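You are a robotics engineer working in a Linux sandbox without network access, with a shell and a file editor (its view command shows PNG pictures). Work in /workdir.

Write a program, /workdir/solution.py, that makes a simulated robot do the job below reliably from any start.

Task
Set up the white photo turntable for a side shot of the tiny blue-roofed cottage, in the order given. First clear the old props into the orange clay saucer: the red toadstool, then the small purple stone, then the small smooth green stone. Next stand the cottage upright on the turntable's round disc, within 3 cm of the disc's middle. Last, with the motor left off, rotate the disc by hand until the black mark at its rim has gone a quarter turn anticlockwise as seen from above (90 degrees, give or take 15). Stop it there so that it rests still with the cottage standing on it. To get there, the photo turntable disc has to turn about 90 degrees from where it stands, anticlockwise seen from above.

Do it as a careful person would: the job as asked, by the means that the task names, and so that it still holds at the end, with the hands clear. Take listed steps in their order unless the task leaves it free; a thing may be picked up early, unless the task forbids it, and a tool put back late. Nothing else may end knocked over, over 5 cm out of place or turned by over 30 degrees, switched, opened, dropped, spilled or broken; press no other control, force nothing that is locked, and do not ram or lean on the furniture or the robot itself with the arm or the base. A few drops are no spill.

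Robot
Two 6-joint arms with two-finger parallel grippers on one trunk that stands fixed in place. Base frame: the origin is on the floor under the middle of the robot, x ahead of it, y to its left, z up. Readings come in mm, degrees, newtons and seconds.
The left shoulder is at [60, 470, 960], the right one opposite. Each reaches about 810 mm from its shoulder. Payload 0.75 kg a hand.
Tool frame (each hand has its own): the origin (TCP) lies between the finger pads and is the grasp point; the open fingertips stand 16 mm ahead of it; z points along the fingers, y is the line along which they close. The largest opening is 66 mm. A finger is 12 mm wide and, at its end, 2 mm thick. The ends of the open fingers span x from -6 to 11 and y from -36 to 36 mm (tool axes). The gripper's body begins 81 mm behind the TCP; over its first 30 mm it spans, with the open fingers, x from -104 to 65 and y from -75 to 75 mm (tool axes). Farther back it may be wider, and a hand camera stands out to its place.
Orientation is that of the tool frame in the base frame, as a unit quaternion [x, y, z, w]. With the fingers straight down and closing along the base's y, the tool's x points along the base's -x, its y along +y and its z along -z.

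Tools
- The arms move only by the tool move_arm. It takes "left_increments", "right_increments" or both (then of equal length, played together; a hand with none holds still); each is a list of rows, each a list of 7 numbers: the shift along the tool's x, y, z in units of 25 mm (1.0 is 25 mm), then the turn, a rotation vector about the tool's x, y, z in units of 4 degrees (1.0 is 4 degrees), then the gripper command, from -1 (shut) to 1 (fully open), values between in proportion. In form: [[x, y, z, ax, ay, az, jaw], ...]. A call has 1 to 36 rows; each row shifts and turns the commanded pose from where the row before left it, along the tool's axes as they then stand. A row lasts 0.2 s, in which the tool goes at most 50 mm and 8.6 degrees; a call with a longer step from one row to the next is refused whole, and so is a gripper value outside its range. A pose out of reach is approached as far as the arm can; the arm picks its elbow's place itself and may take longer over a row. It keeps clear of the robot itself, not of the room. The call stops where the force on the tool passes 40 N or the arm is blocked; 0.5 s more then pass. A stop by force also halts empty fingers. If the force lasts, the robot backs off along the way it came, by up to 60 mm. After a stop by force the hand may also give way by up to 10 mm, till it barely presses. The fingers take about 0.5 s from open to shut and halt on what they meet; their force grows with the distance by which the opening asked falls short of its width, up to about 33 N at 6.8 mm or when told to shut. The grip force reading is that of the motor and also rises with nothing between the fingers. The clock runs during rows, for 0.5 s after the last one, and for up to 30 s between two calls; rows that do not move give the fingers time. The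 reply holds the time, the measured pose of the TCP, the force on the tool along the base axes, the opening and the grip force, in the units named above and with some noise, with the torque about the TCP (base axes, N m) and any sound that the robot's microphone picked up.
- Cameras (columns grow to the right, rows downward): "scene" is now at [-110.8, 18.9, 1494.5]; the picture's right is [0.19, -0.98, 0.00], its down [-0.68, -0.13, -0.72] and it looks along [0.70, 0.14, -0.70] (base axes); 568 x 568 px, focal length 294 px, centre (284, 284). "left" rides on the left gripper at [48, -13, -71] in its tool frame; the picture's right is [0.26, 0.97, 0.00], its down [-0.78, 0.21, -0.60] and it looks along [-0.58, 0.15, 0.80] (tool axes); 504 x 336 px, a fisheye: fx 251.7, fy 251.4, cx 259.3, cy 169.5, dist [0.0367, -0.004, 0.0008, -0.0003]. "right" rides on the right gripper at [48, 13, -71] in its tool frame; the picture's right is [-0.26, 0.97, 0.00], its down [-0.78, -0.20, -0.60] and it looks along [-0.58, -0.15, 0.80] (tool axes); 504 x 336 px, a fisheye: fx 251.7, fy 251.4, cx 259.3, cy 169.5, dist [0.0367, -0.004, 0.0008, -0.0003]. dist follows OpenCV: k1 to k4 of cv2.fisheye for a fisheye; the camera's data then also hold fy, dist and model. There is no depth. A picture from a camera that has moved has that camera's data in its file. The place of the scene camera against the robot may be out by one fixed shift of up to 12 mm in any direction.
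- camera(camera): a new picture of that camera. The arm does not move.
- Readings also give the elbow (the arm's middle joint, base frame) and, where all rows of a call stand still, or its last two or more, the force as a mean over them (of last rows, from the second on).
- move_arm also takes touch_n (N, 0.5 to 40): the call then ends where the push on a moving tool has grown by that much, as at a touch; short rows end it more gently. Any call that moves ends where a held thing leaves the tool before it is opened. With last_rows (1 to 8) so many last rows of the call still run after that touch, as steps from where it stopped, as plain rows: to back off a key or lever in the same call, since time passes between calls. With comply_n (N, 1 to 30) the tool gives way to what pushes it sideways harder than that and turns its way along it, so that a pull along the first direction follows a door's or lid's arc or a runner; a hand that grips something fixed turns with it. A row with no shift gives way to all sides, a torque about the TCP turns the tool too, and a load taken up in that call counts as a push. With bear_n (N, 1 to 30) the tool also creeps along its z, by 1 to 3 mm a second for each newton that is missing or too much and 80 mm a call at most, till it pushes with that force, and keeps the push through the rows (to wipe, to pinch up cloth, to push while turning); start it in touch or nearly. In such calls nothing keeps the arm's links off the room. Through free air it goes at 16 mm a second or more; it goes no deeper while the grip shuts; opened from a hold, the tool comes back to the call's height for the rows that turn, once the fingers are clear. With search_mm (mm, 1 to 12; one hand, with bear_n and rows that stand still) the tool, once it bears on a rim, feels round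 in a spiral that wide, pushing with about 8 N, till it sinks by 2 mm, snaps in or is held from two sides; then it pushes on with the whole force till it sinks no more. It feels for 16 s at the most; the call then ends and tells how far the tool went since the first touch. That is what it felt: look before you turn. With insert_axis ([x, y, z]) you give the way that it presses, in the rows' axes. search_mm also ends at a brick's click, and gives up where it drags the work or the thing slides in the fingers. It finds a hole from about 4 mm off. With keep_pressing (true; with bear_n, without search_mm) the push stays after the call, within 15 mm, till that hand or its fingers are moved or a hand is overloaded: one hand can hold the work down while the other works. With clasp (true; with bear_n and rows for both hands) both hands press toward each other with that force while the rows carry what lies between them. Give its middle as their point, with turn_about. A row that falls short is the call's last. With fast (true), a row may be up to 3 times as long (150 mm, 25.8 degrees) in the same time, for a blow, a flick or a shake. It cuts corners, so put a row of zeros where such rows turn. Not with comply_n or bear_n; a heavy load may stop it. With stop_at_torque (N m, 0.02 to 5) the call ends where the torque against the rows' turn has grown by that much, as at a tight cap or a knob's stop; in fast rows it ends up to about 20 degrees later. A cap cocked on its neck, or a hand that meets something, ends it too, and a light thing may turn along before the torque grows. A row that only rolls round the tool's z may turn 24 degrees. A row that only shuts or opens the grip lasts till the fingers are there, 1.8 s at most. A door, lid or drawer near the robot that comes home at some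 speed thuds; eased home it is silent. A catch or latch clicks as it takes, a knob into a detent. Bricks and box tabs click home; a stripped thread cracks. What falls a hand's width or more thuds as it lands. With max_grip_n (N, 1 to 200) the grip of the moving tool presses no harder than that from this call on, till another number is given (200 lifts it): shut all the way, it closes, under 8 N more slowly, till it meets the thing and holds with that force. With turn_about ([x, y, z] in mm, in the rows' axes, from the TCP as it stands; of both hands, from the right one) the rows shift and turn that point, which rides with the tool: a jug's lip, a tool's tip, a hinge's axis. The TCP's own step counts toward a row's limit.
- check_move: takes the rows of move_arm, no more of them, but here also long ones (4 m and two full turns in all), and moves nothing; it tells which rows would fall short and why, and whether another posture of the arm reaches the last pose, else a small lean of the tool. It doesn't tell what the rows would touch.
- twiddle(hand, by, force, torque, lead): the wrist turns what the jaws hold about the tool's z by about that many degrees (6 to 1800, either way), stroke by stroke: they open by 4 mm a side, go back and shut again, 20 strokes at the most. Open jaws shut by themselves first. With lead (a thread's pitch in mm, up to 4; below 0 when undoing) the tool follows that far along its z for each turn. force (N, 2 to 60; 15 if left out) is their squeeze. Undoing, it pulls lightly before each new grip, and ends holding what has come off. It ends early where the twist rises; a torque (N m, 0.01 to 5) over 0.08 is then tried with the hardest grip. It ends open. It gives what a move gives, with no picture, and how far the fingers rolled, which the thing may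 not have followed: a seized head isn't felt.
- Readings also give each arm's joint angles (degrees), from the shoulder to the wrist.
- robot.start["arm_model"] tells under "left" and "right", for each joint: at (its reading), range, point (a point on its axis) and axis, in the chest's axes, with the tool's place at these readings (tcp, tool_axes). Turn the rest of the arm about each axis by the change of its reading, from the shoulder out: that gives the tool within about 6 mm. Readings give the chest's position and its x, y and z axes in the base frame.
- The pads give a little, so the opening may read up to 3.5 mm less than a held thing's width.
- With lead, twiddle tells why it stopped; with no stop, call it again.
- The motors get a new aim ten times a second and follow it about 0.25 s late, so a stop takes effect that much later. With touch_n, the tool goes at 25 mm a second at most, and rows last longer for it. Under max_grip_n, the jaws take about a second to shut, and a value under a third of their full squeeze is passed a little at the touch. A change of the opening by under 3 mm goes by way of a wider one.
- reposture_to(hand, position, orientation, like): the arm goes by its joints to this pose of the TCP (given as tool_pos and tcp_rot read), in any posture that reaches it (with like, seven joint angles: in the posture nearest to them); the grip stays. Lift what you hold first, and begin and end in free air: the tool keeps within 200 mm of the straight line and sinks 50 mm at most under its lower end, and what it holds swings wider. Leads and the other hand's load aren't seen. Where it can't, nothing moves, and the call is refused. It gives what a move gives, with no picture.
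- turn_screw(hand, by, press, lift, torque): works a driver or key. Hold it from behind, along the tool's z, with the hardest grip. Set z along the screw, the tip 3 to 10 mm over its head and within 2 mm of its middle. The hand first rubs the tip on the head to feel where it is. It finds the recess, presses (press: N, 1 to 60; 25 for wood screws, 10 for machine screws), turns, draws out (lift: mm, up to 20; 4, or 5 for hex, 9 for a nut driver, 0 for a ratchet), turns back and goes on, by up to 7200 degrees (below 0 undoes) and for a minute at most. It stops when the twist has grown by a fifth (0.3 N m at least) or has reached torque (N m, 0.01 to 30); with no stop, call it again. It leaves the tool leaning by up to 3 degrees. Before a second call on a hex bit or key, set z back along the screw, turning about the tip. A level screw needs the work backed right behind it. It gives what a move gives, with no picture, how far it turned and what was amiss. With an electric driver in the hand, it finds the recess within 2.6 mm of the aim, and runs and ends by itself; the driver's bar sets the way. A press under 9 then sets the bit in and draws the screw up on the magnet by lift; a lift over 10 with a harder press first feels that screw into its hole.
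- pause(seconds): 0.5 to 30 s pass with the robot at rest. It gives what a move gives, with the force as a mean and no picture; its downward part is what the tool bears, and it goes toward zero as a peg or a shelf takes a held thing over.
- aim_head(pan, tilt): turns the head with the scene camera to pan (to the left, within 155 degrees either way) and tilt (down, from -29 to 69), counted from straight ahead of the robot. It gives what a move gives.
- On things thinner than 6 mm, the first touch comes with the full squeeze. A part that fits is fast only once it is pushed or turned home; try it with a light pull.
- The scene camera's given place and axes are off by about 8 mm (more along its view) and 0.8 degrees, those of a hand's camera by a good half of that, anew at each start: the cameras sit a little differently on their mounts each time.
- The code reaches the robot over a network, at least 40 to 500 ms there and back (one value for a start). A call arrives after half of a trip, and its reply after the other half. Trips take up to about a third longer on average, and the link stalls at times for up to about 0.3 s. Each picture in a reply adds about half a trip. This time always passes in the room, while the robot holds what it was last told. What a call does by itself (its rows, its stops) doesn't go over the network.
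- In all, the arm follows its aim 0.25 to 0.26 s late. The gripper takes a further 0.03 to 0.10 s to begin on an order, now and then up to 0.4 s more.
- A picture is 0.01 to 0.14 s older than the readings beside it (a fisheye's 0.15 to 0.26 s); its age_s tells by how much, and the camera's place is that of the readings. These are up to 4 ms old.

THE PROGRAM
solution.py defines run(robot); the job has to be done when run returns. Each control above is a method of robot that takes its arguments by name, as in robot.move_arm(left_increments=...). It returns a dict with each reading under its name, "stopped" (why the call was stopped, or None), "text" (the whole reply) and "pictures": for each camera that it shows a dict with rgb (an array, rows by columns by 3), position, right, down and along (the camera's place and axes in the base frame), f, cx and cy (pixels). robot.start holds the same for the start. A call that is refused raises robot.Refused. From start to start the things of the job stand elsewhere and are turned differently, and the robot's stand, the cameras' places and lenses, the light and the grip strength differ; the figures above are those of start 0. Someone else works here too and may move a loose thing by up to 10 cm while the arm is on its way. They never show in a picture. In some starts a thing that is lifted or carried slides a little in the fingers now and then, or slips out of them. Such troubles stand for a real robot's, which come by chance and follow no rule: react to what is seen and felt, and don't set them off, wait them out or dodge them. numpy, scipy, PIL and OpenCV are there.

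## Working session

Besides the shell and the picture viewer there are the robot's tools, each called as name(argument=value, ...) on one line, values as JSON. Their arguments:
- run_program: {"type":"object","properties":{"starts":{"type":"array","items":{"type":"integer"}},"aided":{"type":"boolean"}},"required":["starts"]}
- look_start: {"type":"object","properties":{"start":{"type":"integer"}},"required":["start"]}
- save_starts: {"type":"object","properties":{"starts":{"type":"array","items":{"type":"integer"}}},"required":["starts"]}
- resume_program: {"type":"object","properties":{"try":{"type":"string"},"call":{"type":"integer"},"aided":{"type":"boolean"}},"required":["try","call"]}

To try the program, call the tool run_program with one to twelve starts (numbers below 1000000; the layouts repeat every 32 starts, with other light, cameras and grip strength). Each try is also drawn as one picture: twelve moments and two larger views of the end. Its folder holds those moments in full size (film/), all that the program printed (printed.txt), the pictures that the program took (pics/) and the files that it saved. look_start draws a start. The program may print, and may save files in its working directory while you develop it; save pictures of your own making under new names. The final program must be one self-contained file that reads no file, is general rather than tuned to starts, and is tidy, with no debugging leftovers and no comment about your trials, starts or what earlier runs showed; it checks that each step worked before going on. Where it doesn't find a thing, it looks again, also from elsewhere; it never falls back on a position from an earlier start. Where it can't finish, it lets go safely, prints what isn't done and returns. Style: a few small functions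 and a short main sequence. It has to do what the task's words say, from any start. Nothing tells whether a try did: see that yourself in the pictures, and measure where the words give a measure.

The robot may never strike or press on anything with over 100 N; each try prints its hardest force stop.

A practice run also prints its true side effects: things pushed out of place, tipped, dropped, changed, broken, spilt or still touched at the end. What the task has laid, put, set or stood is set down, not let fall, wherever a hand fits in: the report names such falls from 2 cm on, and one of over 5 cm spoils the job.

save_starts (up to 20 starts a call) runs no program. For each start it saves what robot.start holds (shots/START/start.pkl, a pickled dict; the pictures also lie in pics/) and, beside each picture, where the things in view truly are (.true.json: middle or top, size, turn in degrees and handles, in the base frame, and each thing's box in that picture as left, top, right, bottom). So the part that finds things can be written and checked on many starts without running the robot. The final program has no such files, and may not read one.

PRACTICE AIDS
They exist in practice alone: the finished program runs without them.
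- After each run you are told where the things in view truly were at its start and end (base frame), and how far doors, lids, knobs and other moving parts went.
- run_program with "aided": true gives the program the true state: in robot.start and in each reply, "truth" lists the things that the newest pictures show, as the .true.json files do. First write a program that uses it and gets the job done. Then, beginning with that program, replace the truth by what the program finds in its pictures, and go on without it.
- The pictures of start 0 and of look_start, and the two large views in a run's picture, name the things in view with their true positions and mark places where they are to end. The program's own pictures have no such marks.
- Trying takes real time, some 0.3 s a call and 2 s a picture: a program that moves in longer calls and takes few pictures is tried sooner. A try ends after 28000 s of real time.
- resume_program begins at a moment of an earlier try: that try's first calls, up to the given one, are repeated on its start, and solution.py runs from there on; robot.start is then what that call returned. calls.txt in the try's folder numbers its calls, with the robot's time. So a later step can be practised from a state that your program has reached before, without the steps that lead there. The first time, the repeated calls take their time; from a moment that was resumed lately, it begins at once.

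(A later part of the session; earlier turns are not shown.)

```bash
cd /workdir && cat p2.py | head -480
```

```text
from p1 import *


# ---------------------------------------------------------------- arms

class Arm:
    """One arm, steered by its joints. offset and mount hold the errors of their readings and of its camera's seat."""

    def __init__(self, robot, hand):
        self.robot, self.hand, self.opening, self.parked, self.taken_from = robot, hand, OPEN, False, None
        self.shoulder = np.add(robot.start['arm_model'][hand]['point'][SHOULDER], robot.start['chest position'])
        self.rest = np.array([25 * np.sign(self.shoulder[1]), -11, 64, 0, 100, 0])
        self.read(robot.start)
        self.aim, self.offset = self.reading, np.zeros(6)
        self.mount = np.linalg.inv(self.pose) @ View(robot.start['pictures'][hand]).pose

    @property
    def joints(self):
        return self.reading + self.offset

    @property
    def pose(self):
        return self.pose_at(self.joints)

    @property
    def holding(self):
        return self.opening == 0 and 13 < self.width < 42

    def pose_at(self, joints):
        pose = frame(self.shoulder)
        for angle, axis, link in zip(joints, (Z, Y, Y, Z, Y, Z), (0, 0, UPPER_ARM, FOREARM, 0, HAND)):
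            pose = pose @ frame(link * Z, angle * axis)
        return pose

    def span(self, pose):
        """From the shoulder to the wrist."""
        return pose[..., :3, 3] - HAND * pose[..., :3, 2] - self.shoulder

    def solve(self, pose):
        """Joint angles for a tool pose, or for a row of them."""
        x, y, z = self.span(pose).T
        elbow = np.arccos(np.minimum(1, (x ** 2 + y ** 2 + z ** 2 - UPPER_ARM ** 2 - FOREARM ** 2) / (2 * UPPER_ARM * FOREARM)))
        shoulder = np.arctan2(np.hypot(x, y), z) - np.arctan2(FOREARM * np.sin(elbow), UPPER_ARM + FOREARM * np.cos(elbow))
        forearm = Rotation.from_euler('ZY', np.transpose([np.arctan2(y, x), shoulder + elbow]))
        wrist = (forearm.inv() * Rotation.from_matrix(pose[..., :3, :3])).as_euler('ZYZ')
        return np.degrees([np.arctan2(y, x), shoulder, elbow, *wrist.T]).T

    def solve_with(self, pose, shoulder):
        """Joint angles with the shoulder's given: the hand's lean gives way instead of its place."""
        def error(joints):
            miss = np.linalg.solve(pose, self.pose_at(joints))
            return np.r_[miss[:3, 3], 0.4 * turn_of(miss), 30 * (joints[SHOULDER] - shoulder)]

        return least_squares(error, self.solve(pose), xtol=1e-5, ftol=1e-5).x

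    def raised(self, pose, height, reach=REACH):
        """The pose lifted, and drawn towards the shoulder as far as the reach demands."""
        pose = frame(height * Z) @ pose
        span = self.span(pose)
        pose[:2, 3] += span[:2] * min(0, np.sqrt(reach ** 2 - span[2] ** 2) / np.linalg.norm(span[:2]) - 1)
        return pose

    def over(self, pose):
        """Where the hand waits before going down to a pose, with that place in its camera's view."""
        return self.raised(frame(-HOVER * pose[:3, 2] * (1, 1, 0)) @ pose, HOVER)

    def read(self, reply):
        """Take in the readings, and tell whether the call ran to its end."""
        turn = Rotation.from_quat(reply[self.hand + '_tcp_rot']).as_rotvec(degrees=True)
        self.reading = self.solve(frame(reply[self.hand + '_tool_pos'], turn))
        self.width = reply[self.hand + '_gripper_width']
        if reply['stopped']:
            self.aim = self.reading
            if 'left the tool' in reply['stopped']:
                raise Failure(f'something slipped out of the {self.hand} hand')
        return not reply['stopped']

    def steps_to(self, aim, count):
        poses = [self.pose_at(joints) for joints in np.linspace(self.aim, aim, count + 1)]
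        return np.array([(step[:3, 3], turn_of(step)) for step in np.linalg.solve(poses[:-1], poses[1:])])

    def play(self, aims, pace=6):
        """Send the motors through these aims, at pace mm a row. False if the arm was stopped."""
        rows = []
        for aim in aims:
            count = int(8 * (np.linalg.norm(self.steps_to(aim, 8), axis=2) / (pace, 8)).max()) + 1
            rows += [np.r_[shift / 25, turn / 4, 2 * self.opening / OPEN - 1].tolist() for shift, turn in self.steps_to(aim, count)]
            self.aim = aim
        return all(self.read(self.robot.move_arm(**{self.hand + '_increments': rows[first:first + 36]}, max_grip_n=20))
                   for first in range(0, len(rows), 36))

    def lag(self, joints):
        """How far the aim of each soft joint has to lie from these angles, by the way that it has to go."""
        load = np.linalg.norm((self.pose_at(joints)[:3, 3] - self.shoulder)[:2]) / 500
        sag, friction = np.array([(0, -1.3 * load, -0.5, 0, 0, 0), (0.12, 1.3 * load - 0.25, 0.3, 0.12, 0.12, 0.1)])
        return sag + friction * np.clip((joints - self.joints) / 0.15, -1, 1)

    def follow(self, way, pace=30):
        """Go through these joint angles. The joints' friction alone can set off a force stop, so a leg gets three tries."""
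        for joints in way:
            if not any(self.play([joints - self.offset + self.lag(joints)], pace / slower) for slower in (1, 2, 4)):
                raise Failure(f'the {self.hand} arm is held up')

    def settle(self, pose, tries):
        """Close the last millimetres by the readings, without the shoulder, which sticks most. A touch ends it."""
        bias = 0
        for _ in range(tries):
            joints = self.solve_with(pose, self.joints[SHOULDER])
            if np.linalg.norm((pose - self.pose)[:3, 3]) < 1.8 or not self.play([joints - self.offset + self.lag(joints) + bias]):
                return
            bias += (joints - self.joints) * (0.6, 0, 0.4, 0.6, 0.4, 0.6)

    def lower(self, pose):
        self.follow([self.solve_with(frame(24 * Z) @ pose, self.solve(pose)[SHOULDER])], pace=15)
        self.settle(frame(12 * Z) @ pose, 1)
        self.settle(pose, 3)

    def lift(self):
        start = self.pose
        self.settle(frame(28 * Z) @ start, 1)
        self.follow([self.solve(self.over(start))], pace=15)

    def grip(self, opening):
        self.opening = min(opening, OPEN)
        if not any(self.play([self.aim] * 3) for _ in range(3)):
            raise Failure(f'the {self.hand} fingers are held up')

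    def jump(self, joints):
        """A long move high above the bench."""
        aim = joints - self.offset + self.lag(joints)
        pose = self.pose_at(aim)
        try:
            reply = self.robot.reposture_to(hand=self.hand, position=pose[:3, 3].tolist(), like=[0, 0, 0, 70, 0, 90, 0],
                                            orientation=Rotation.from_matrix(pose[:3, :3]).as_quat().tolist())
        except self.robot.Refused:
            self.follow([joints])
        else:
            self.aim = aim
            if not self.read(reply):
                self.follow([joints])
        self.parked = joints is self.rest

    def withdraw(self):
        if not self.parked:
            if self.pose[2, 3] < CEILING - 20:
                heights = np.linspace(0, CEILING - self.pose[2, 3], 4)[1:]
                self.follow([self.solve(self.raised(self.pose, height)) for height in heights])
            self.jump(self.rest)

    def view(self):
        self.read(self.robot.pause(seconds=0.5))
        view = View(self.robot.camera(camera=self.hand)['pictures'][self.hand])
        view.pose, view.reading = self.pose @ self.mount, self.reading
        return view

    def gaze(self, target, back, swing, roll, height):
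        """Look at a target from high up, standing back from it by so much."""
        heading = bearing(target - self.shoulder) + swing
        out = np.clip(np.linalg.norm((target - self.shoulder)[:2]) - back, 250, 540)
        pose = hand_pose(self.shoulder * (1, 1, 0) + out * toward(heading) + height * Z, heading, 0)
        sight = carry(np.linalg.inv(pose), target)
        tip = toward(bearing(sight) + 90) * np.degrees(np.arccos(sight[2] / np.linalg.norm(sight)))
        self.jump(self.solve(self.raised(pose @ frame(turn=tip) @ frame(turn=roll * Z) @ frame(turn=14 * Y), 0)))
        return self.view()


# ---------------------------------------------------------------- the scene

ON_DISC, ON_BENCH = (0, 0, DISC), (-50, -330, BENCH)
# Where each hand looks from: the target in the turntable's frame, then the rest of Arm.gaze's arguments.
LOOKOUTS = {'left': [(ON_DISC, 90, -8, -70, 1130), (ON_DISC, 170, 8, 0, 1170), (ON_DISC, 60, 0, 70, 1110),
                     (ON_BENCH, 280, 0, 0, 1170), (ON_BENCH, 100, 0, -70, 1170), (ON_BENCH, 150, -10, 70, 1170)],
            'right': [(ON_BENCH, 220, 0, 0, 1180), (ON_BENCH, 60, 0, -70, 1160), (ON_BENCH, 100, 12, 70, 1160),
                      (ON_DISC, 250, 0, 0, 1160), (ON_BENCH, 140, -6, 30, 1170)]}


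class Scene:
    """What the robot has seen: the turntable, what stands around it and where the loose things lie."""

    def __init__(self, robot):
        self.robot, self.arms = robot, [Arm(robot, hand) for hand in LOOKOUTS]
        self.head_error, self.places, self.fresh = frame(), {}, set()
        self.table = self.furniture = None

    def head_view(self):
        view = View(self.robot.camera(camera='scene')['pictures']['scene'])
        view.pose = view.pose @ self.head_error
        return view

    def level_at(self, point, thing):
        """The height of what a thing would rest on there; None outside the work area."""
        x, y, _ = carry(np.linalg.inv(self.table), point)
        if max(abs(x), abs(y)) < HOUSING_HALF:
            return DISC if np.hypot(x, y) < DISC_RADIUS else HOUSING
        if thing is not SAUCER and SAUCER in self.places and apart(frame(point), self.places[SAUCER]) < 40:
            return SAUCER_FLOOR
        return BENCH if -215 < x < 190 and -650 < y < -HOUSING_HALF else None

    def look(self, view, things=THINGS, expected=None):
        """Note where the view shows these things, and return the ones that it shows."""
        seen = set()
        for thing in things:
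            pose = find(view, thing, self.level_at, self.places[thing] if thing is expected else None)
            if pose is not None:
                for place in self.places.values() if thing is SAUCER else ():
                    if place[2, 3] == SAUCER_FLOOR:
                        place[:3, 3] += (pose - self.places[SAUCER])[:3, 3]
                self.places[thing] = frame(pose[:3, 3]) if thing.round else pose
                seen.add(thing)
        self.fresh |= seen
        return seen

    def withdraw(self, but=None):
        for arm in self.arms:
            if arm is not but:
                arm.withdraw()

    def tour(self, arm):
        self.withdraw()
        arm.grip(OPEN)
        for target, *stance in LOOKOUTS[arm.hand]:
            yield arm.gaze(carry(self.table, target), *stance)

    def views(self):
        """One view after another: from the head, then from both hands' lookouts."""
        self.withdraw()
        yield self.head_view()
        for arm in self.arms:
            yield from self.tour(arm)

    def search(self, *things):
        """Look round till these things have all been seen since a hand last touched anything."""
        views = self.views()
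        for thing in things:
            while thing not in self.fresh:
                view = next(views, None)
                if view is None:
                    raise Failure(f'the {thing.name} is nowhere to be seen')
                self.look(view)

    def obstacles(self, but, above=BENCH):
        points = np.vstack([self.furniture] + [carry(pose, thing.shape) for thing, pose in self.places.items() if thing is not but])
        return cKDTree(points[points[:, 2] > above + 3])


def face_turntable(scene):
    scene.withdraw()
    for pan, tilt in (2, 46), (15, 40), (-15, 40):
        scene.robot.aim_head(pan=pan, tilt=tilt)
        scene.table = find_turntable(scene.head_view())
        if scene.table is not None:
            return
    raise Failure('the turntable is nowhere to be seen')


def calibrate(scene, head, tours):
    """Fit the errors of the joints and cameras so that all views agree on where the things lie."""
    views = [head] + sum(tours, [])
    sightings = [(view, thing, find(view, thing, scene.level_at)) for view in views for thing in THINGS]
    sightings = [(view, thing, pose, view.pixels(carry(pose, thing.middle))) for view, thing, pose in sightings if pose is not None]
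    feet = {thing: np.median([s[2][:3, 3] for s in sightings if s[1] is thing], axis=0) for _, thing, _, _ in sightings}
    middles = {thing: np.append(foot[:2], DISC if foot[2] > BENCH + 50 else BENCH) + thing.middle for thing, foot in feet.items()}
    given, mounts = head.pose, [arm.mount for arm in scene.arms]
    tips = [list(find_fingertips(tour, mount)) for tour, mount in zip(tours, mounts)]
    spread = np.repeat([10, 0.7] + [2.5, 2.5, 4, 0.4] * 2 + [100] * len(THINGS), 3)

    def misfit(x):
        errors = (x * spread).reshape(-1, 3)
        scene.head_error = frame(*errors[:2])
        head.pose, misses = given @ scene.head_error, []
        for arm, own, mount, tour, seen in zip(scene.arms, (errors[2:6], errors[6:10]), mounts, tours, tips):
            arm.offset, arm.mount = own[:2].ravel(), mount @ frame(*own[2:])
            for view in tour:
                view.pose = arm.pose_at(view.reading + arm.offset) @ arm.mount
            misses += list(tour[0].pixels(carry(tour[0].pose @ np.linalg.inv(arm.mount), FINGERTIPS)) - seen)
        for view, thing, _, seen in sightings:
            middle = middles[thing] + errors[10 + THINGS.index(thing)] * (1, 1, 0)
            misses.append((view.pixels(middle) - seen) * (2.5 if view is head else 1))
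        return np.append(misses, x)

    x = np.full(len(spread), 0.1)
    for loss in 'soft_l1', 'cauchy':
        x = least_squares(misfit, x, loss=loss, f_scale=2, ftol=1e-4).x
    agreed = np.linalg.norm(misfit(x)[8:-len(x)].reshape(-1, 2), axis=1) < 3
    return all(sum(ok and s[0] in tour for ok, s in zip(agreed, sightings)) >= 10 for tour in tours)


def map_furniture(scene, view):
    disc = rings(*[(radius, DISC) for radius in range(5, DISC_RADIUS + 1, 10)])
    switch = grid((-172, -162), range(80, 121, 10), BENCH + np.arange(32, 73, 10))
    backdrop = grid((165, 175, 185), range(-140, 141, 10), BENCH + np.arange(0, 320, 10))
    loose = [carry(pose, np.vstack([thing.shape, thing.shape * (1, 1, 0)])) for thing, pose in scene.places.items()]
    scene.furniture = np.vstack([carry(scene.table, np.vstack([housing()[0], disc, switch, backdrop])),
                                 find_plants(view, scene.table, loose), *find_jars(view, scene.table)])


def survey(scene):
    """Look round with all three cameras, make them agree, and map the bench."""
    face_turntable(scene)
    for _ in range(2):
        tours = [list(scene.tour(arm)) for arm in scene.arms]
        scene.withdraw()
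        scene.head_error = frame()
        head = scene.head_view()
        if calibrate(scene, head, tours):
            break
    else:
        raise Failure('the cameras do not agree on where things lie')
    scene.table = centre_turntable([head] + sum(tours, []), find_turntable(head))
    for view in sum(tours, []):
        scene.look(view, [thing for thing in THINGS if thing not in scene.places])
    scene.look(head)
    map_furniture(scene, head)


# ---------------------------------------------------------------- planning

TURNED = np.add.outer(HEADINGS, HEADINGS) % 360 // HEADINGS[1]
HALFWAY = grid(range(-160, 100, 35), range(-390, -210, 35), [BENCH]), 90 * toward(np.arange(150, 300, 20)) + DISC * Z


def hand_balls(arm, opening):
    """Balls that fill the hand: x, y, z in the tool frame, radius, and the room wanted round each."""
    fingers = [(4 - 0.05 * back + edge * (1 + 0.14 * back), side * (opening / 2 + 1 + 0.18 * back), 14 - back,
                4 + 0.17 * back, 6 + 0.1 * back) for side, edge, back in grid((-1, 1), (-1, 1), (0, 8, 18, 30, 45, 60, 78))]
    rail = grid((-27, 0, 24), np.linspace(-72, 72, 7), [-87], [8], [18])
    bracket = grid((-55, -80, -103), (-20, 20), (-104, -128), [10], [18])
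    return np.vstack([fingers, rail, bracket, (*1.13 * arm.mount[:3, 3], 13, 15), grid([0], [0], (-140, -HAND), [45], [20])])


def crowding(arm, poses, balls, obstacles):
    """For each tool pose: 0 where hand and forearm have all the room they want, 1 where they touch or the wrist can't bend so."""
    joints = arm.solve(poses)
    slope = np.radians(joints[:, [SHOULDER]])
    elbows = UPPER_ARM * (np.sin(slope) * toward(joints[:, WAIST]) + np.cos(slope) * Z)
    forearms = arm.shoulder + np.linspace(elbows, arm.span(poses), 8, axis=1)
    hands = np.einsum('nij,kj->nki', poses[:, :3, :3], balls[:, :3]) + poses[:, None, :3, 3]
    radius, room = np.vstack([balls[:, 3:], [(40, 20)] * 8]).T
    distance = obstacles.query(np.hstack([hands, forearms]), distance_upper_bound=90)[0]
    strained = (joints[:, WRIST] < 20) | (abs(joints[:, TWIST:]) > (100, 120, 160)).any(axis=1)
    return np.maximum(np.clip(1 - (distance - radius) / room, 0, 1).max(axis=1), strained)


def grip_costs(arm, thing, place, opening, obstacles):
    """The cost of each heading and lean of the hand at a thing in this place; infinite out of reach.
    A nearly straight elbow or wrist makes the hand unsteady."""
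    poses = place @ thing.grips
    swivel = abs(wrap(HEADINGS + bearing(place[:, 0]) - bearing(place[:3, 3] - arm.shoulder)))[:, None]
    within = (np.linalg.norm(arm.span(poses), axis=2) < REACH + 20) & (swivel < 110)
    costs = np.where(within, ((LEANS / (45, 15)) ** 2).sum(axis=1) + 0.5 * (swivel / 90) ** 2, np.inf)
    if within.any():
        stages, joints = (poses[within], np.array([arm.over(pose) for pose in poses[within]])), arm.solve(poses[within])
        tight = np.max([crowding(arm, stage, hand_balls(arm, opening), obstacles) for stage in stages], axis=0)
        costs[within] += 3 * tight ** 2 / (1.02 - tight) + (36 / joints[:, ELBOW]) ** 3 + (28 / joints[:, WRIST]) ** 4
    return costs


def placing_costs(scene, arm, thing, spots, opening=None):
    """Costs by spot, by the thing's yaw there, and by heading and lean of the grip."""
    obstacles, opening = scene.obstacles(thing, spots[0][2]), opening or np.ptp(thing.shape[:, 0])
    return np.array([grip_costs(arm, thing, frame(spot), opening, obstacles)[TURNED] for spot in spots])


def final_spots(scene, thing):
    """The disc's middle for the cottage. The props go round the saucer a third of a turn apart,
    so that the last one has the side towards the right hand."""
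    if thing is COTTAGE:
        return [carry(scene.table, DISC * Z)]
    middle = scene.places[SAUCER][:3, 3] + (SAUCER_FLOOR - BENCH) * Z
    taken = {prop: scene.places[prop][:3, 3] - middle for prop in PROPS if prop is not thing and in_place(scene, prop)}
    thirds = [toward(bearing(place) - 120 * PROPS.index(prop)) for prop, place in taken.items()]
    start = bearing(sum(thirds)) if taken else bearing(scene.arms[1].shoulder - middle) + 120
    spots = 20 * toward(start + 120 * PROPS.index(thing) + np.arange(-30, 31, 15))
    room = np.array([min([31] + [np.linalg.norm(spot - place) for place in taken.values()]) for spot in spots])
    return middle + spots[room > room.max() - 1]


def halfway_costs(scene, thing, spots):
    """The free ones of these spots, and by spot and yaw the cost of taking the thing on from there."""
    spots = spots[scene.obstacles(thing, spots[0][2]).query(spots + 15 * Z)[0] > 32]
    onward = []
    for arm in scene.arms:
        finish = placing_costs(scene, arm, thing, final_spots(scene, thing)).min(axis=(0, 1, 2))
        onward.append(placing_costs(scene, arm, thing, spots, WIDE) + thing.awkward + (thing.tilting + finish).min(axis=1))
    near_edge = spots[:, 0, None] < scene.table[0, 3] - 140
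    return spots, (np.min(onward, axis=(0, 3, 4)) + 4 + 1.5 * near_edge)[..., None, None]


def cheapest(scene, thing, holds):
    """Of the holds (costs of grips, by arm), the best with its goal: (arm, grip, tool pose, level of the goal).
    Where no hand can do it in one go, the goal is a spot halfway to take it on from."""
    def options(spots, onward):
        for arm, hold in holds.items():
            tilted = hold[..., None] + thing.tilting
            costs = tilted.min(axis=1) + placing_costs(scene, arm, thing, spots) + onward
            spot, yaw, heading, lean = np.unravel_index(costs.argmin(), costs.shape)
            goal = frame(spots[spot], HEADINGS[yaw] * Z)
            yield costs.min(), arm, (heading, tilted[heading, :, lean].argmin()), goal @ thing.grips[heading, lean], goal

    best = min(options(final_spots(scene, thing), 0), key=lambda option: option[0])
    for spots in HALFWAY:
        if best[0] > 8:
            best = min(best, *options(*halfway_costs(scene, thing, carry(scene.table, spots))), key=lambda option: option[0])
    print('   plan', thing.name, round(best[0], 1), best[1].hand, HEADINGS[best[2][0]], LEANS[best[2][1]].tolist(), round(np.degrees(np.arccos(-best[3][2, 2]))), best[4][:3, 3].round(), round(best[1].solve(scene.places[thing] @ thing.grips[best[2]])[ELBOW]), round(best[1].solve(best[3])[ELBOW]))  # DEV
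    if best[0] > 100:
        raise Failure(f'there is no room to handle the {thing.name}')
    return best[1:]


def travel(scene, arm, pose, thing):
    """Take the hand to hover over a pose, by the lowest way that is clear."""
    scene.withdraw(but=arm)
    goal, obstacles = arm.over(pose), scene.obstacles(thing)
    balls = np.vstack([hand_balls(arm, WIDE), (0, 0, 8, 20, 6)]) + (0, 0, 0, 0, 15)
    lowest, ways = min(max(arm.pose[2, 3], goal[2, 3]), CEILING), []
    for z, reach in (lowest, REACH), ((lowest + CEILING) / 2, REACH), (CEILING, REACH), (CEILING, REACH - 70):
        way = [arm.solve(arm.raised(end, max(0, z - end[2, 3]), reach)) for end in (arm.pose, goal)] + [arm.solve(goal)]
        poses = np.array([arm.pose_at(joints) for joints in np.linspace([arm.joints] + way[:-1], way, 12).reshape(-1, 6)])
        ways.append((crowding(arm, poses, balls, obstacles).max() + 0.05 * len(ways), way))
    arm.parked = False
    if ways[0][0] > 0.3: print('   ways', np.round([100 * w[0] for w in ways]))  # DEV
    arm.follow(min(ways, key=lambda way: way[0])[1])


# ---------------------------------------------------------------- moving things

def in_place(scene, thing):
    if thing not in scene.places:
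        return False
    if thing is COTTAGE:
        return apart(scene.places[thing], scene.table) < 18
    return apart(scene.places[thing], scene.places[SAUCER]) < 38


def approach(scene, thing):
    """Hover over the thing, planning anew till the hand's camera finds it where the plan has it."""
    for tolerance in 12, 12, 20, 45, 90:
        place = scene.places[thing]
        obstacles = scene.obstacles(thing, place[2, 3])
        arm, grip, *_ = cheapest(scene, thing, {arm: grip_costs(arm, thing, place, WIDE, obstacles) + thing.awkward for arm in scene.arms})
        arm.opening = WIDE
        travel(scene, arm, place @ thing.grips[grip], thing)
        if thing not in scene.look(arm.view(), expected=thing):
            raise Failure(f'the {thing.name} is not where it was')
        seen = scene.places[thing]
        turn = wrap(bearing(seen[:, 0]) - bearing(place[:, 0]), 180)
        if apart(seen, place) < 12 and abs(turn) < tolerance:
            return arm, grip, frame(seen[:3, 3], (bearing(place[:, 0]) + np.clip(turn, -12, 12)) * Z)
    raise Failure(f'the hand does not get over the {thing.name}')


def pick(scene, thing):
    arm, grip, place = approach(scene, thing)
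    arm.taken_from = place @ thing.grips[grip]
    arm.lower(arm.taken_from)
    arm.grip(0)
    if not arm.holding:
        arm.grip(WIDE)
        raise Failure(f'the fingers missed the {thing.name}')
    arm.lift()
    return arm, grip


def set_down(arm, pose):
    arm.lower(frame(-2 * Z) @ pose)
    arm.grip(arm.width + 11)
    arm.lift()
    arm.grip(WIDE)


def put(scene, thing, arm, grip):
    hold = np.full(thing.grips.shape[:2], np.inf)
    hold[grip] = 0
    for _ in range(3):
        saucer, (*_, pose, goal) = scene.places[SAUCER], cheapest(scene, thing, {arm: hold})
        travel(scene, arm, pose, thing)
        if goal[2, 3] != SAUCER_FLOOR:
            break
        others = [other for other in THINGS if other is not thing]
        if SAUCER not in scene.look(scene.head_view(), others):
```

```bash
cd /workdir && sed -n 478,600p p2.py; echo -----; cat dev.py; echo -----; cat sm.sh; echo ----; ls runs | tail -30
```

```text
            break
        others = [other for other in THINGS if other is not thing]
        if SAUCER not in scene.look(scene.head_view(), others):
            scene.look(arm.view(), others)
        if apart(saucer, scene.places[SAUCER]) < 8:
            pose[:3, 3] += (scene.places[SAUCER] - saucer)[:3, 3]
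            break
    if not arm.holding:
        raise Failure(f'the {thing.name} slipped out')
    set_down(arm, pose)
    scene.places[thing], scene.fresh = goal, set()
    scene.look(arm.view(), expected=thing)


def let_go(scene):
    """Put back what a hand still holds, and take the hands away."""
    for arm in scene.arms:
        if arm.holding:
            travel(scene, arm, arm.taken_from, None)
            set_down(arm, arm.taken_from)
    scene.withdraw()
    scene.fresh = set()


def bring(scene, thing):
    """Move a thing till it is seen in its place, starting over after a mishap."""
    for _ in range(10):
        scene.search(SAUCER, thing)
        if in_place(scene, thing):
            return
        try:
            put(scene, thing, *pick(scene, thing))
        except Failure as mishap:
            print('Trying again:', mishap)
            let_go(scene)
    raise Failure(f'the {thing.name} could not be put in its place')


# ---------------------------------------------------------------- turning the disc

def disc_arm(scene):
    return min(scene.arms, key=lambda arm: apart(frame(arm.shoulder), scene.table))


def read_mark(scene, expected=180):
    """Look for the black mark at this bearing first, then all round the rim."""
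    arm = disc_arm(scene)
    scene.withdraw()
    arm.grip(OPEN)
    for angle in expected + np.array([0, -50, 50, -110, 110, 180]):
        target = carry(scene.table, DISC * Z + 80 * toward(angle))
        mark = find_mark(arm.gaze(target, 100, 0, 0, 1150), scene.table)
        if mark is not None:
            return mark
    raise Failure('the black mark is nowhere to be seen')


def drag_disc(scene, angle, press):
    """Press the shut fingertips on the disc near its rim and draw them round its middle."""
    arm, middle = disc_arm(scene), carry(scene.table, DISC * Z)
    heading = bearing(middle - arm.shoulder)
    arc = middle - 100 * toward(heading + np.linspace(-angle, angle, int(abs(angle) / 6) + 2) / 2)
    lean = np.interp(np.linalg.norm(arc[0] - arm.shoulder), (480, 580), (10, 30))
    poses = [hand_pose(point, heading, lean) @ frame((-6, 0, -16)) for point in arc]
    arm.opening = 0
    travel(scene, arm, poses[0], None)
    arm.lower(poses[0])
    lag = arm.lag(arm.joints) - arm.offset
    arm.play([arm.solve_with(frame(-press * Z) @ pose, arm.joints[SHOULDER]) + lag for pose in poses], pace=8)
    arm.lift()
    scene.fresh = set()


def turn_disc(scene, first_mark):
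    mark, press = read_mark(scene, first_mark), 10
    for _ in range(8):
        missing = wrap(first_mark + 90 - mark)
        print('   mark', mark, missing)  # DEV
        if abs(missing) < 6:
            return
        angle = np.clip(missing + 3 * np.sign(missing), -100, 100)
        drag_disc(scene, angle, press)
        before, mark = mark, read_mark(scene, mark + angle)
        if wrap(mark - before) / angle < 0.6:
            press += 3
    raise Failure('the disc does not come to a quarter turn')


def check_all(scene):
    scene.search(*THINGS)
    for thing in PROPS + (COTTAGE,):
        if not in_place(scene, thing):
            raise Failure(f'the {thing.name} has left its place')


def run(robot):
    scene = Scene(robot)
    try:
        survey(scene)
        first_mark = read_mark(scene)
        for thing in PROPS + (COTTAGE,):
            bring(scene, thing)
        turn_disc(scene, first_mark)
        check_all(scene)
    except (Failure, robot.Refused) as failure:
        print('Not done:', failure)
    with suppress(Failure, robot.Refused):
        let_go(scene)
-----
import sys; sys.path.insert(0,'/workdir')
import p2,p1,pickle,numpy as np,traceback
from p2 import *
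np.set_printoptions(precision=1,suppress=True,linewidth=200)
N={TOADSTOOL:'clay toadstool',PURPLE:'tumbled amethyst',GREEN:'tumbled jade',COTTAGE:'tiny cottage',SAUCER:'clay saucer'}
class Spy:
    def __init__(s,r): s.r=r;s.start=r.start;s.Refused=r.Refused;s.T={};s.t=0;s.f=open('dev.txt','w');s.shown={};s.note(r.start)
    def log(s,*a): print('%5.0f'%s.t,*a,file=s.f,flush=True)
    def note(s,rep):
        s.t=rep.get('time',s.t)
        if 'left_ft_force' in rep: s.last=rep
        for t in rep.get('truth',[]): s.T[t['name']]=t
        if rep.get('stopped'): s.log('STOPPED',rep['stopped'])
        for l in rep['text'].split('\n'):
            if any(w in l.lower() for w in('sound','thud','click','short')): s.log('TEXT',l[:200])
    def changes(s):
        for n,t in s.T.items():
            if n in N.values() or n=='photo turntable disc':
                k=(t['centre'],t.get('yaw',t.get('now')),t.get('tilt'))
                if s.shown.get(n)!=k: s.shown[n]=k;s.log('      TRUE',n,*k)
    def __getattr__(s,n):
        def f(**k):
            rep=getattr(s.r,n)(**k);s.note(rep)
            if n=='camera': s.pic=rep['pictures'][k['camera']];s.changes()
            return rep
        return f
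def run(robot,main=None):
    R=Spy(robot);V=[]
    def pr(*a):
        R.log(*a)
        if not str(a[0]).startswith('   '): print(*a)
    p2.print=pr
    def after(cls,name,fn):
        old=getattr(cls,name)
        def new(self,*a,**k):
            r=old(self,*a,**k);fn(self,r,*a,**k);return r
        setattr(cls,name,new)
    def vi(v,r,pic): v.n=len(V);V.append((v,pic,dict(R.T)))
    after(View,'__init__',vi)
    after(Arm,'lower',lambda a,r,p,*x,**k:R.log('   lower',a.hand,'err',(a.pose-p)[:3,3],turn_of(np.linalg.solve(p,a.pose)),'lag',a.aim-a.reading,'F',R.last[a.hand+'_ft_force']))
    after(Arm,'grip',lambda a,r,o:o!=OPEN and R.log('   grip',round(o),a.width,R.last[a.hand+'_finger_force'],a.pose[:3,3]))
    after(Arm,'lift',lambda a,r,*x:R.log('   lift',a.width,a.pose[:3,3]))
    tf=open('trace.txt','w');oldread=Arm.read
    def rd(a,rep):
        try: return oldread(a,rep)
        finally:
            if hasattr(a,'aim'):
                raw=np.array(rep[a.hand+'_joint angles'])[[0,1,3,4,5,6]]
                print('%5.1f'%rep['time'],a.hand[0],'aim',a.aim,'lag',a.aim-a.reading,'raw',raw[[1,2]],'p',a.pose[:3,3],'F',np.round(rep[a.hand+'_ft_force']).astype(int),'w',a.width,file=tf,flush=True)
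    Arm.read=rd
    def lk(s,r,v,*a,**k):
        if r or not a: R.log('   look',v.n,*['%s%s%d'%(t.name[:3],s.places[t][:3,3].round(),bearing(s.places[t][:,0])) for t in r])
        R.scene=s
    after(Scene,'look',lk)
    try: (main or p2.run)(R)
    except Exception: R.log(traceback.format_exc());raise
    finally:
        sc=getattr(R,'__dict__').get('scene')
        pickle.dump(dict(views=[(pic,v.pose,T) for v,pic,T in V],table=sc and sc.table,furniture=sc and sc.furniture,start=robot.start,arms=sc and [(a.offset,a.mount) for a in sc.arms]),open('log.pkl','wb'))
-----
#!/bin/bash
# compact summary of dev logs
for r in "$@"; do echo "== $r"; grep -E "plan|lower|grip 0|STOP|TEXT|Trying|Not done|mark|Error|ways" $r/dev.txt | sed -E 's/  +/ /g; s/err (\[[^]]*\]).*F /\1 F/; s/\(the readings.*//; s/; the commanded.*//' | awk '{k=$2" "$3; if(!(k==p && $2=="plan" && $1==t)) print; p=k; t=$1}' | cut -c1-130; done
----
002_start1
004_start0
005_start0
005_start32
006_start9
007_start26
007_start37
007_start48
007_start53
007_start61
007_start62
008_start0
009_start0
009_start9
010_start68
010_start69
010_start76
010_start77
010_start87
010_start95
011_start95
012_start95
013_start100
013_start108
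013_start109
013_start114
013_start119
013_start127
```

```bash
cd /workdir && cp dev.py solution.py && cp p1.py old/p1_b.py && cp p2.py old/p2_b.py
```

```text
(no output)
```

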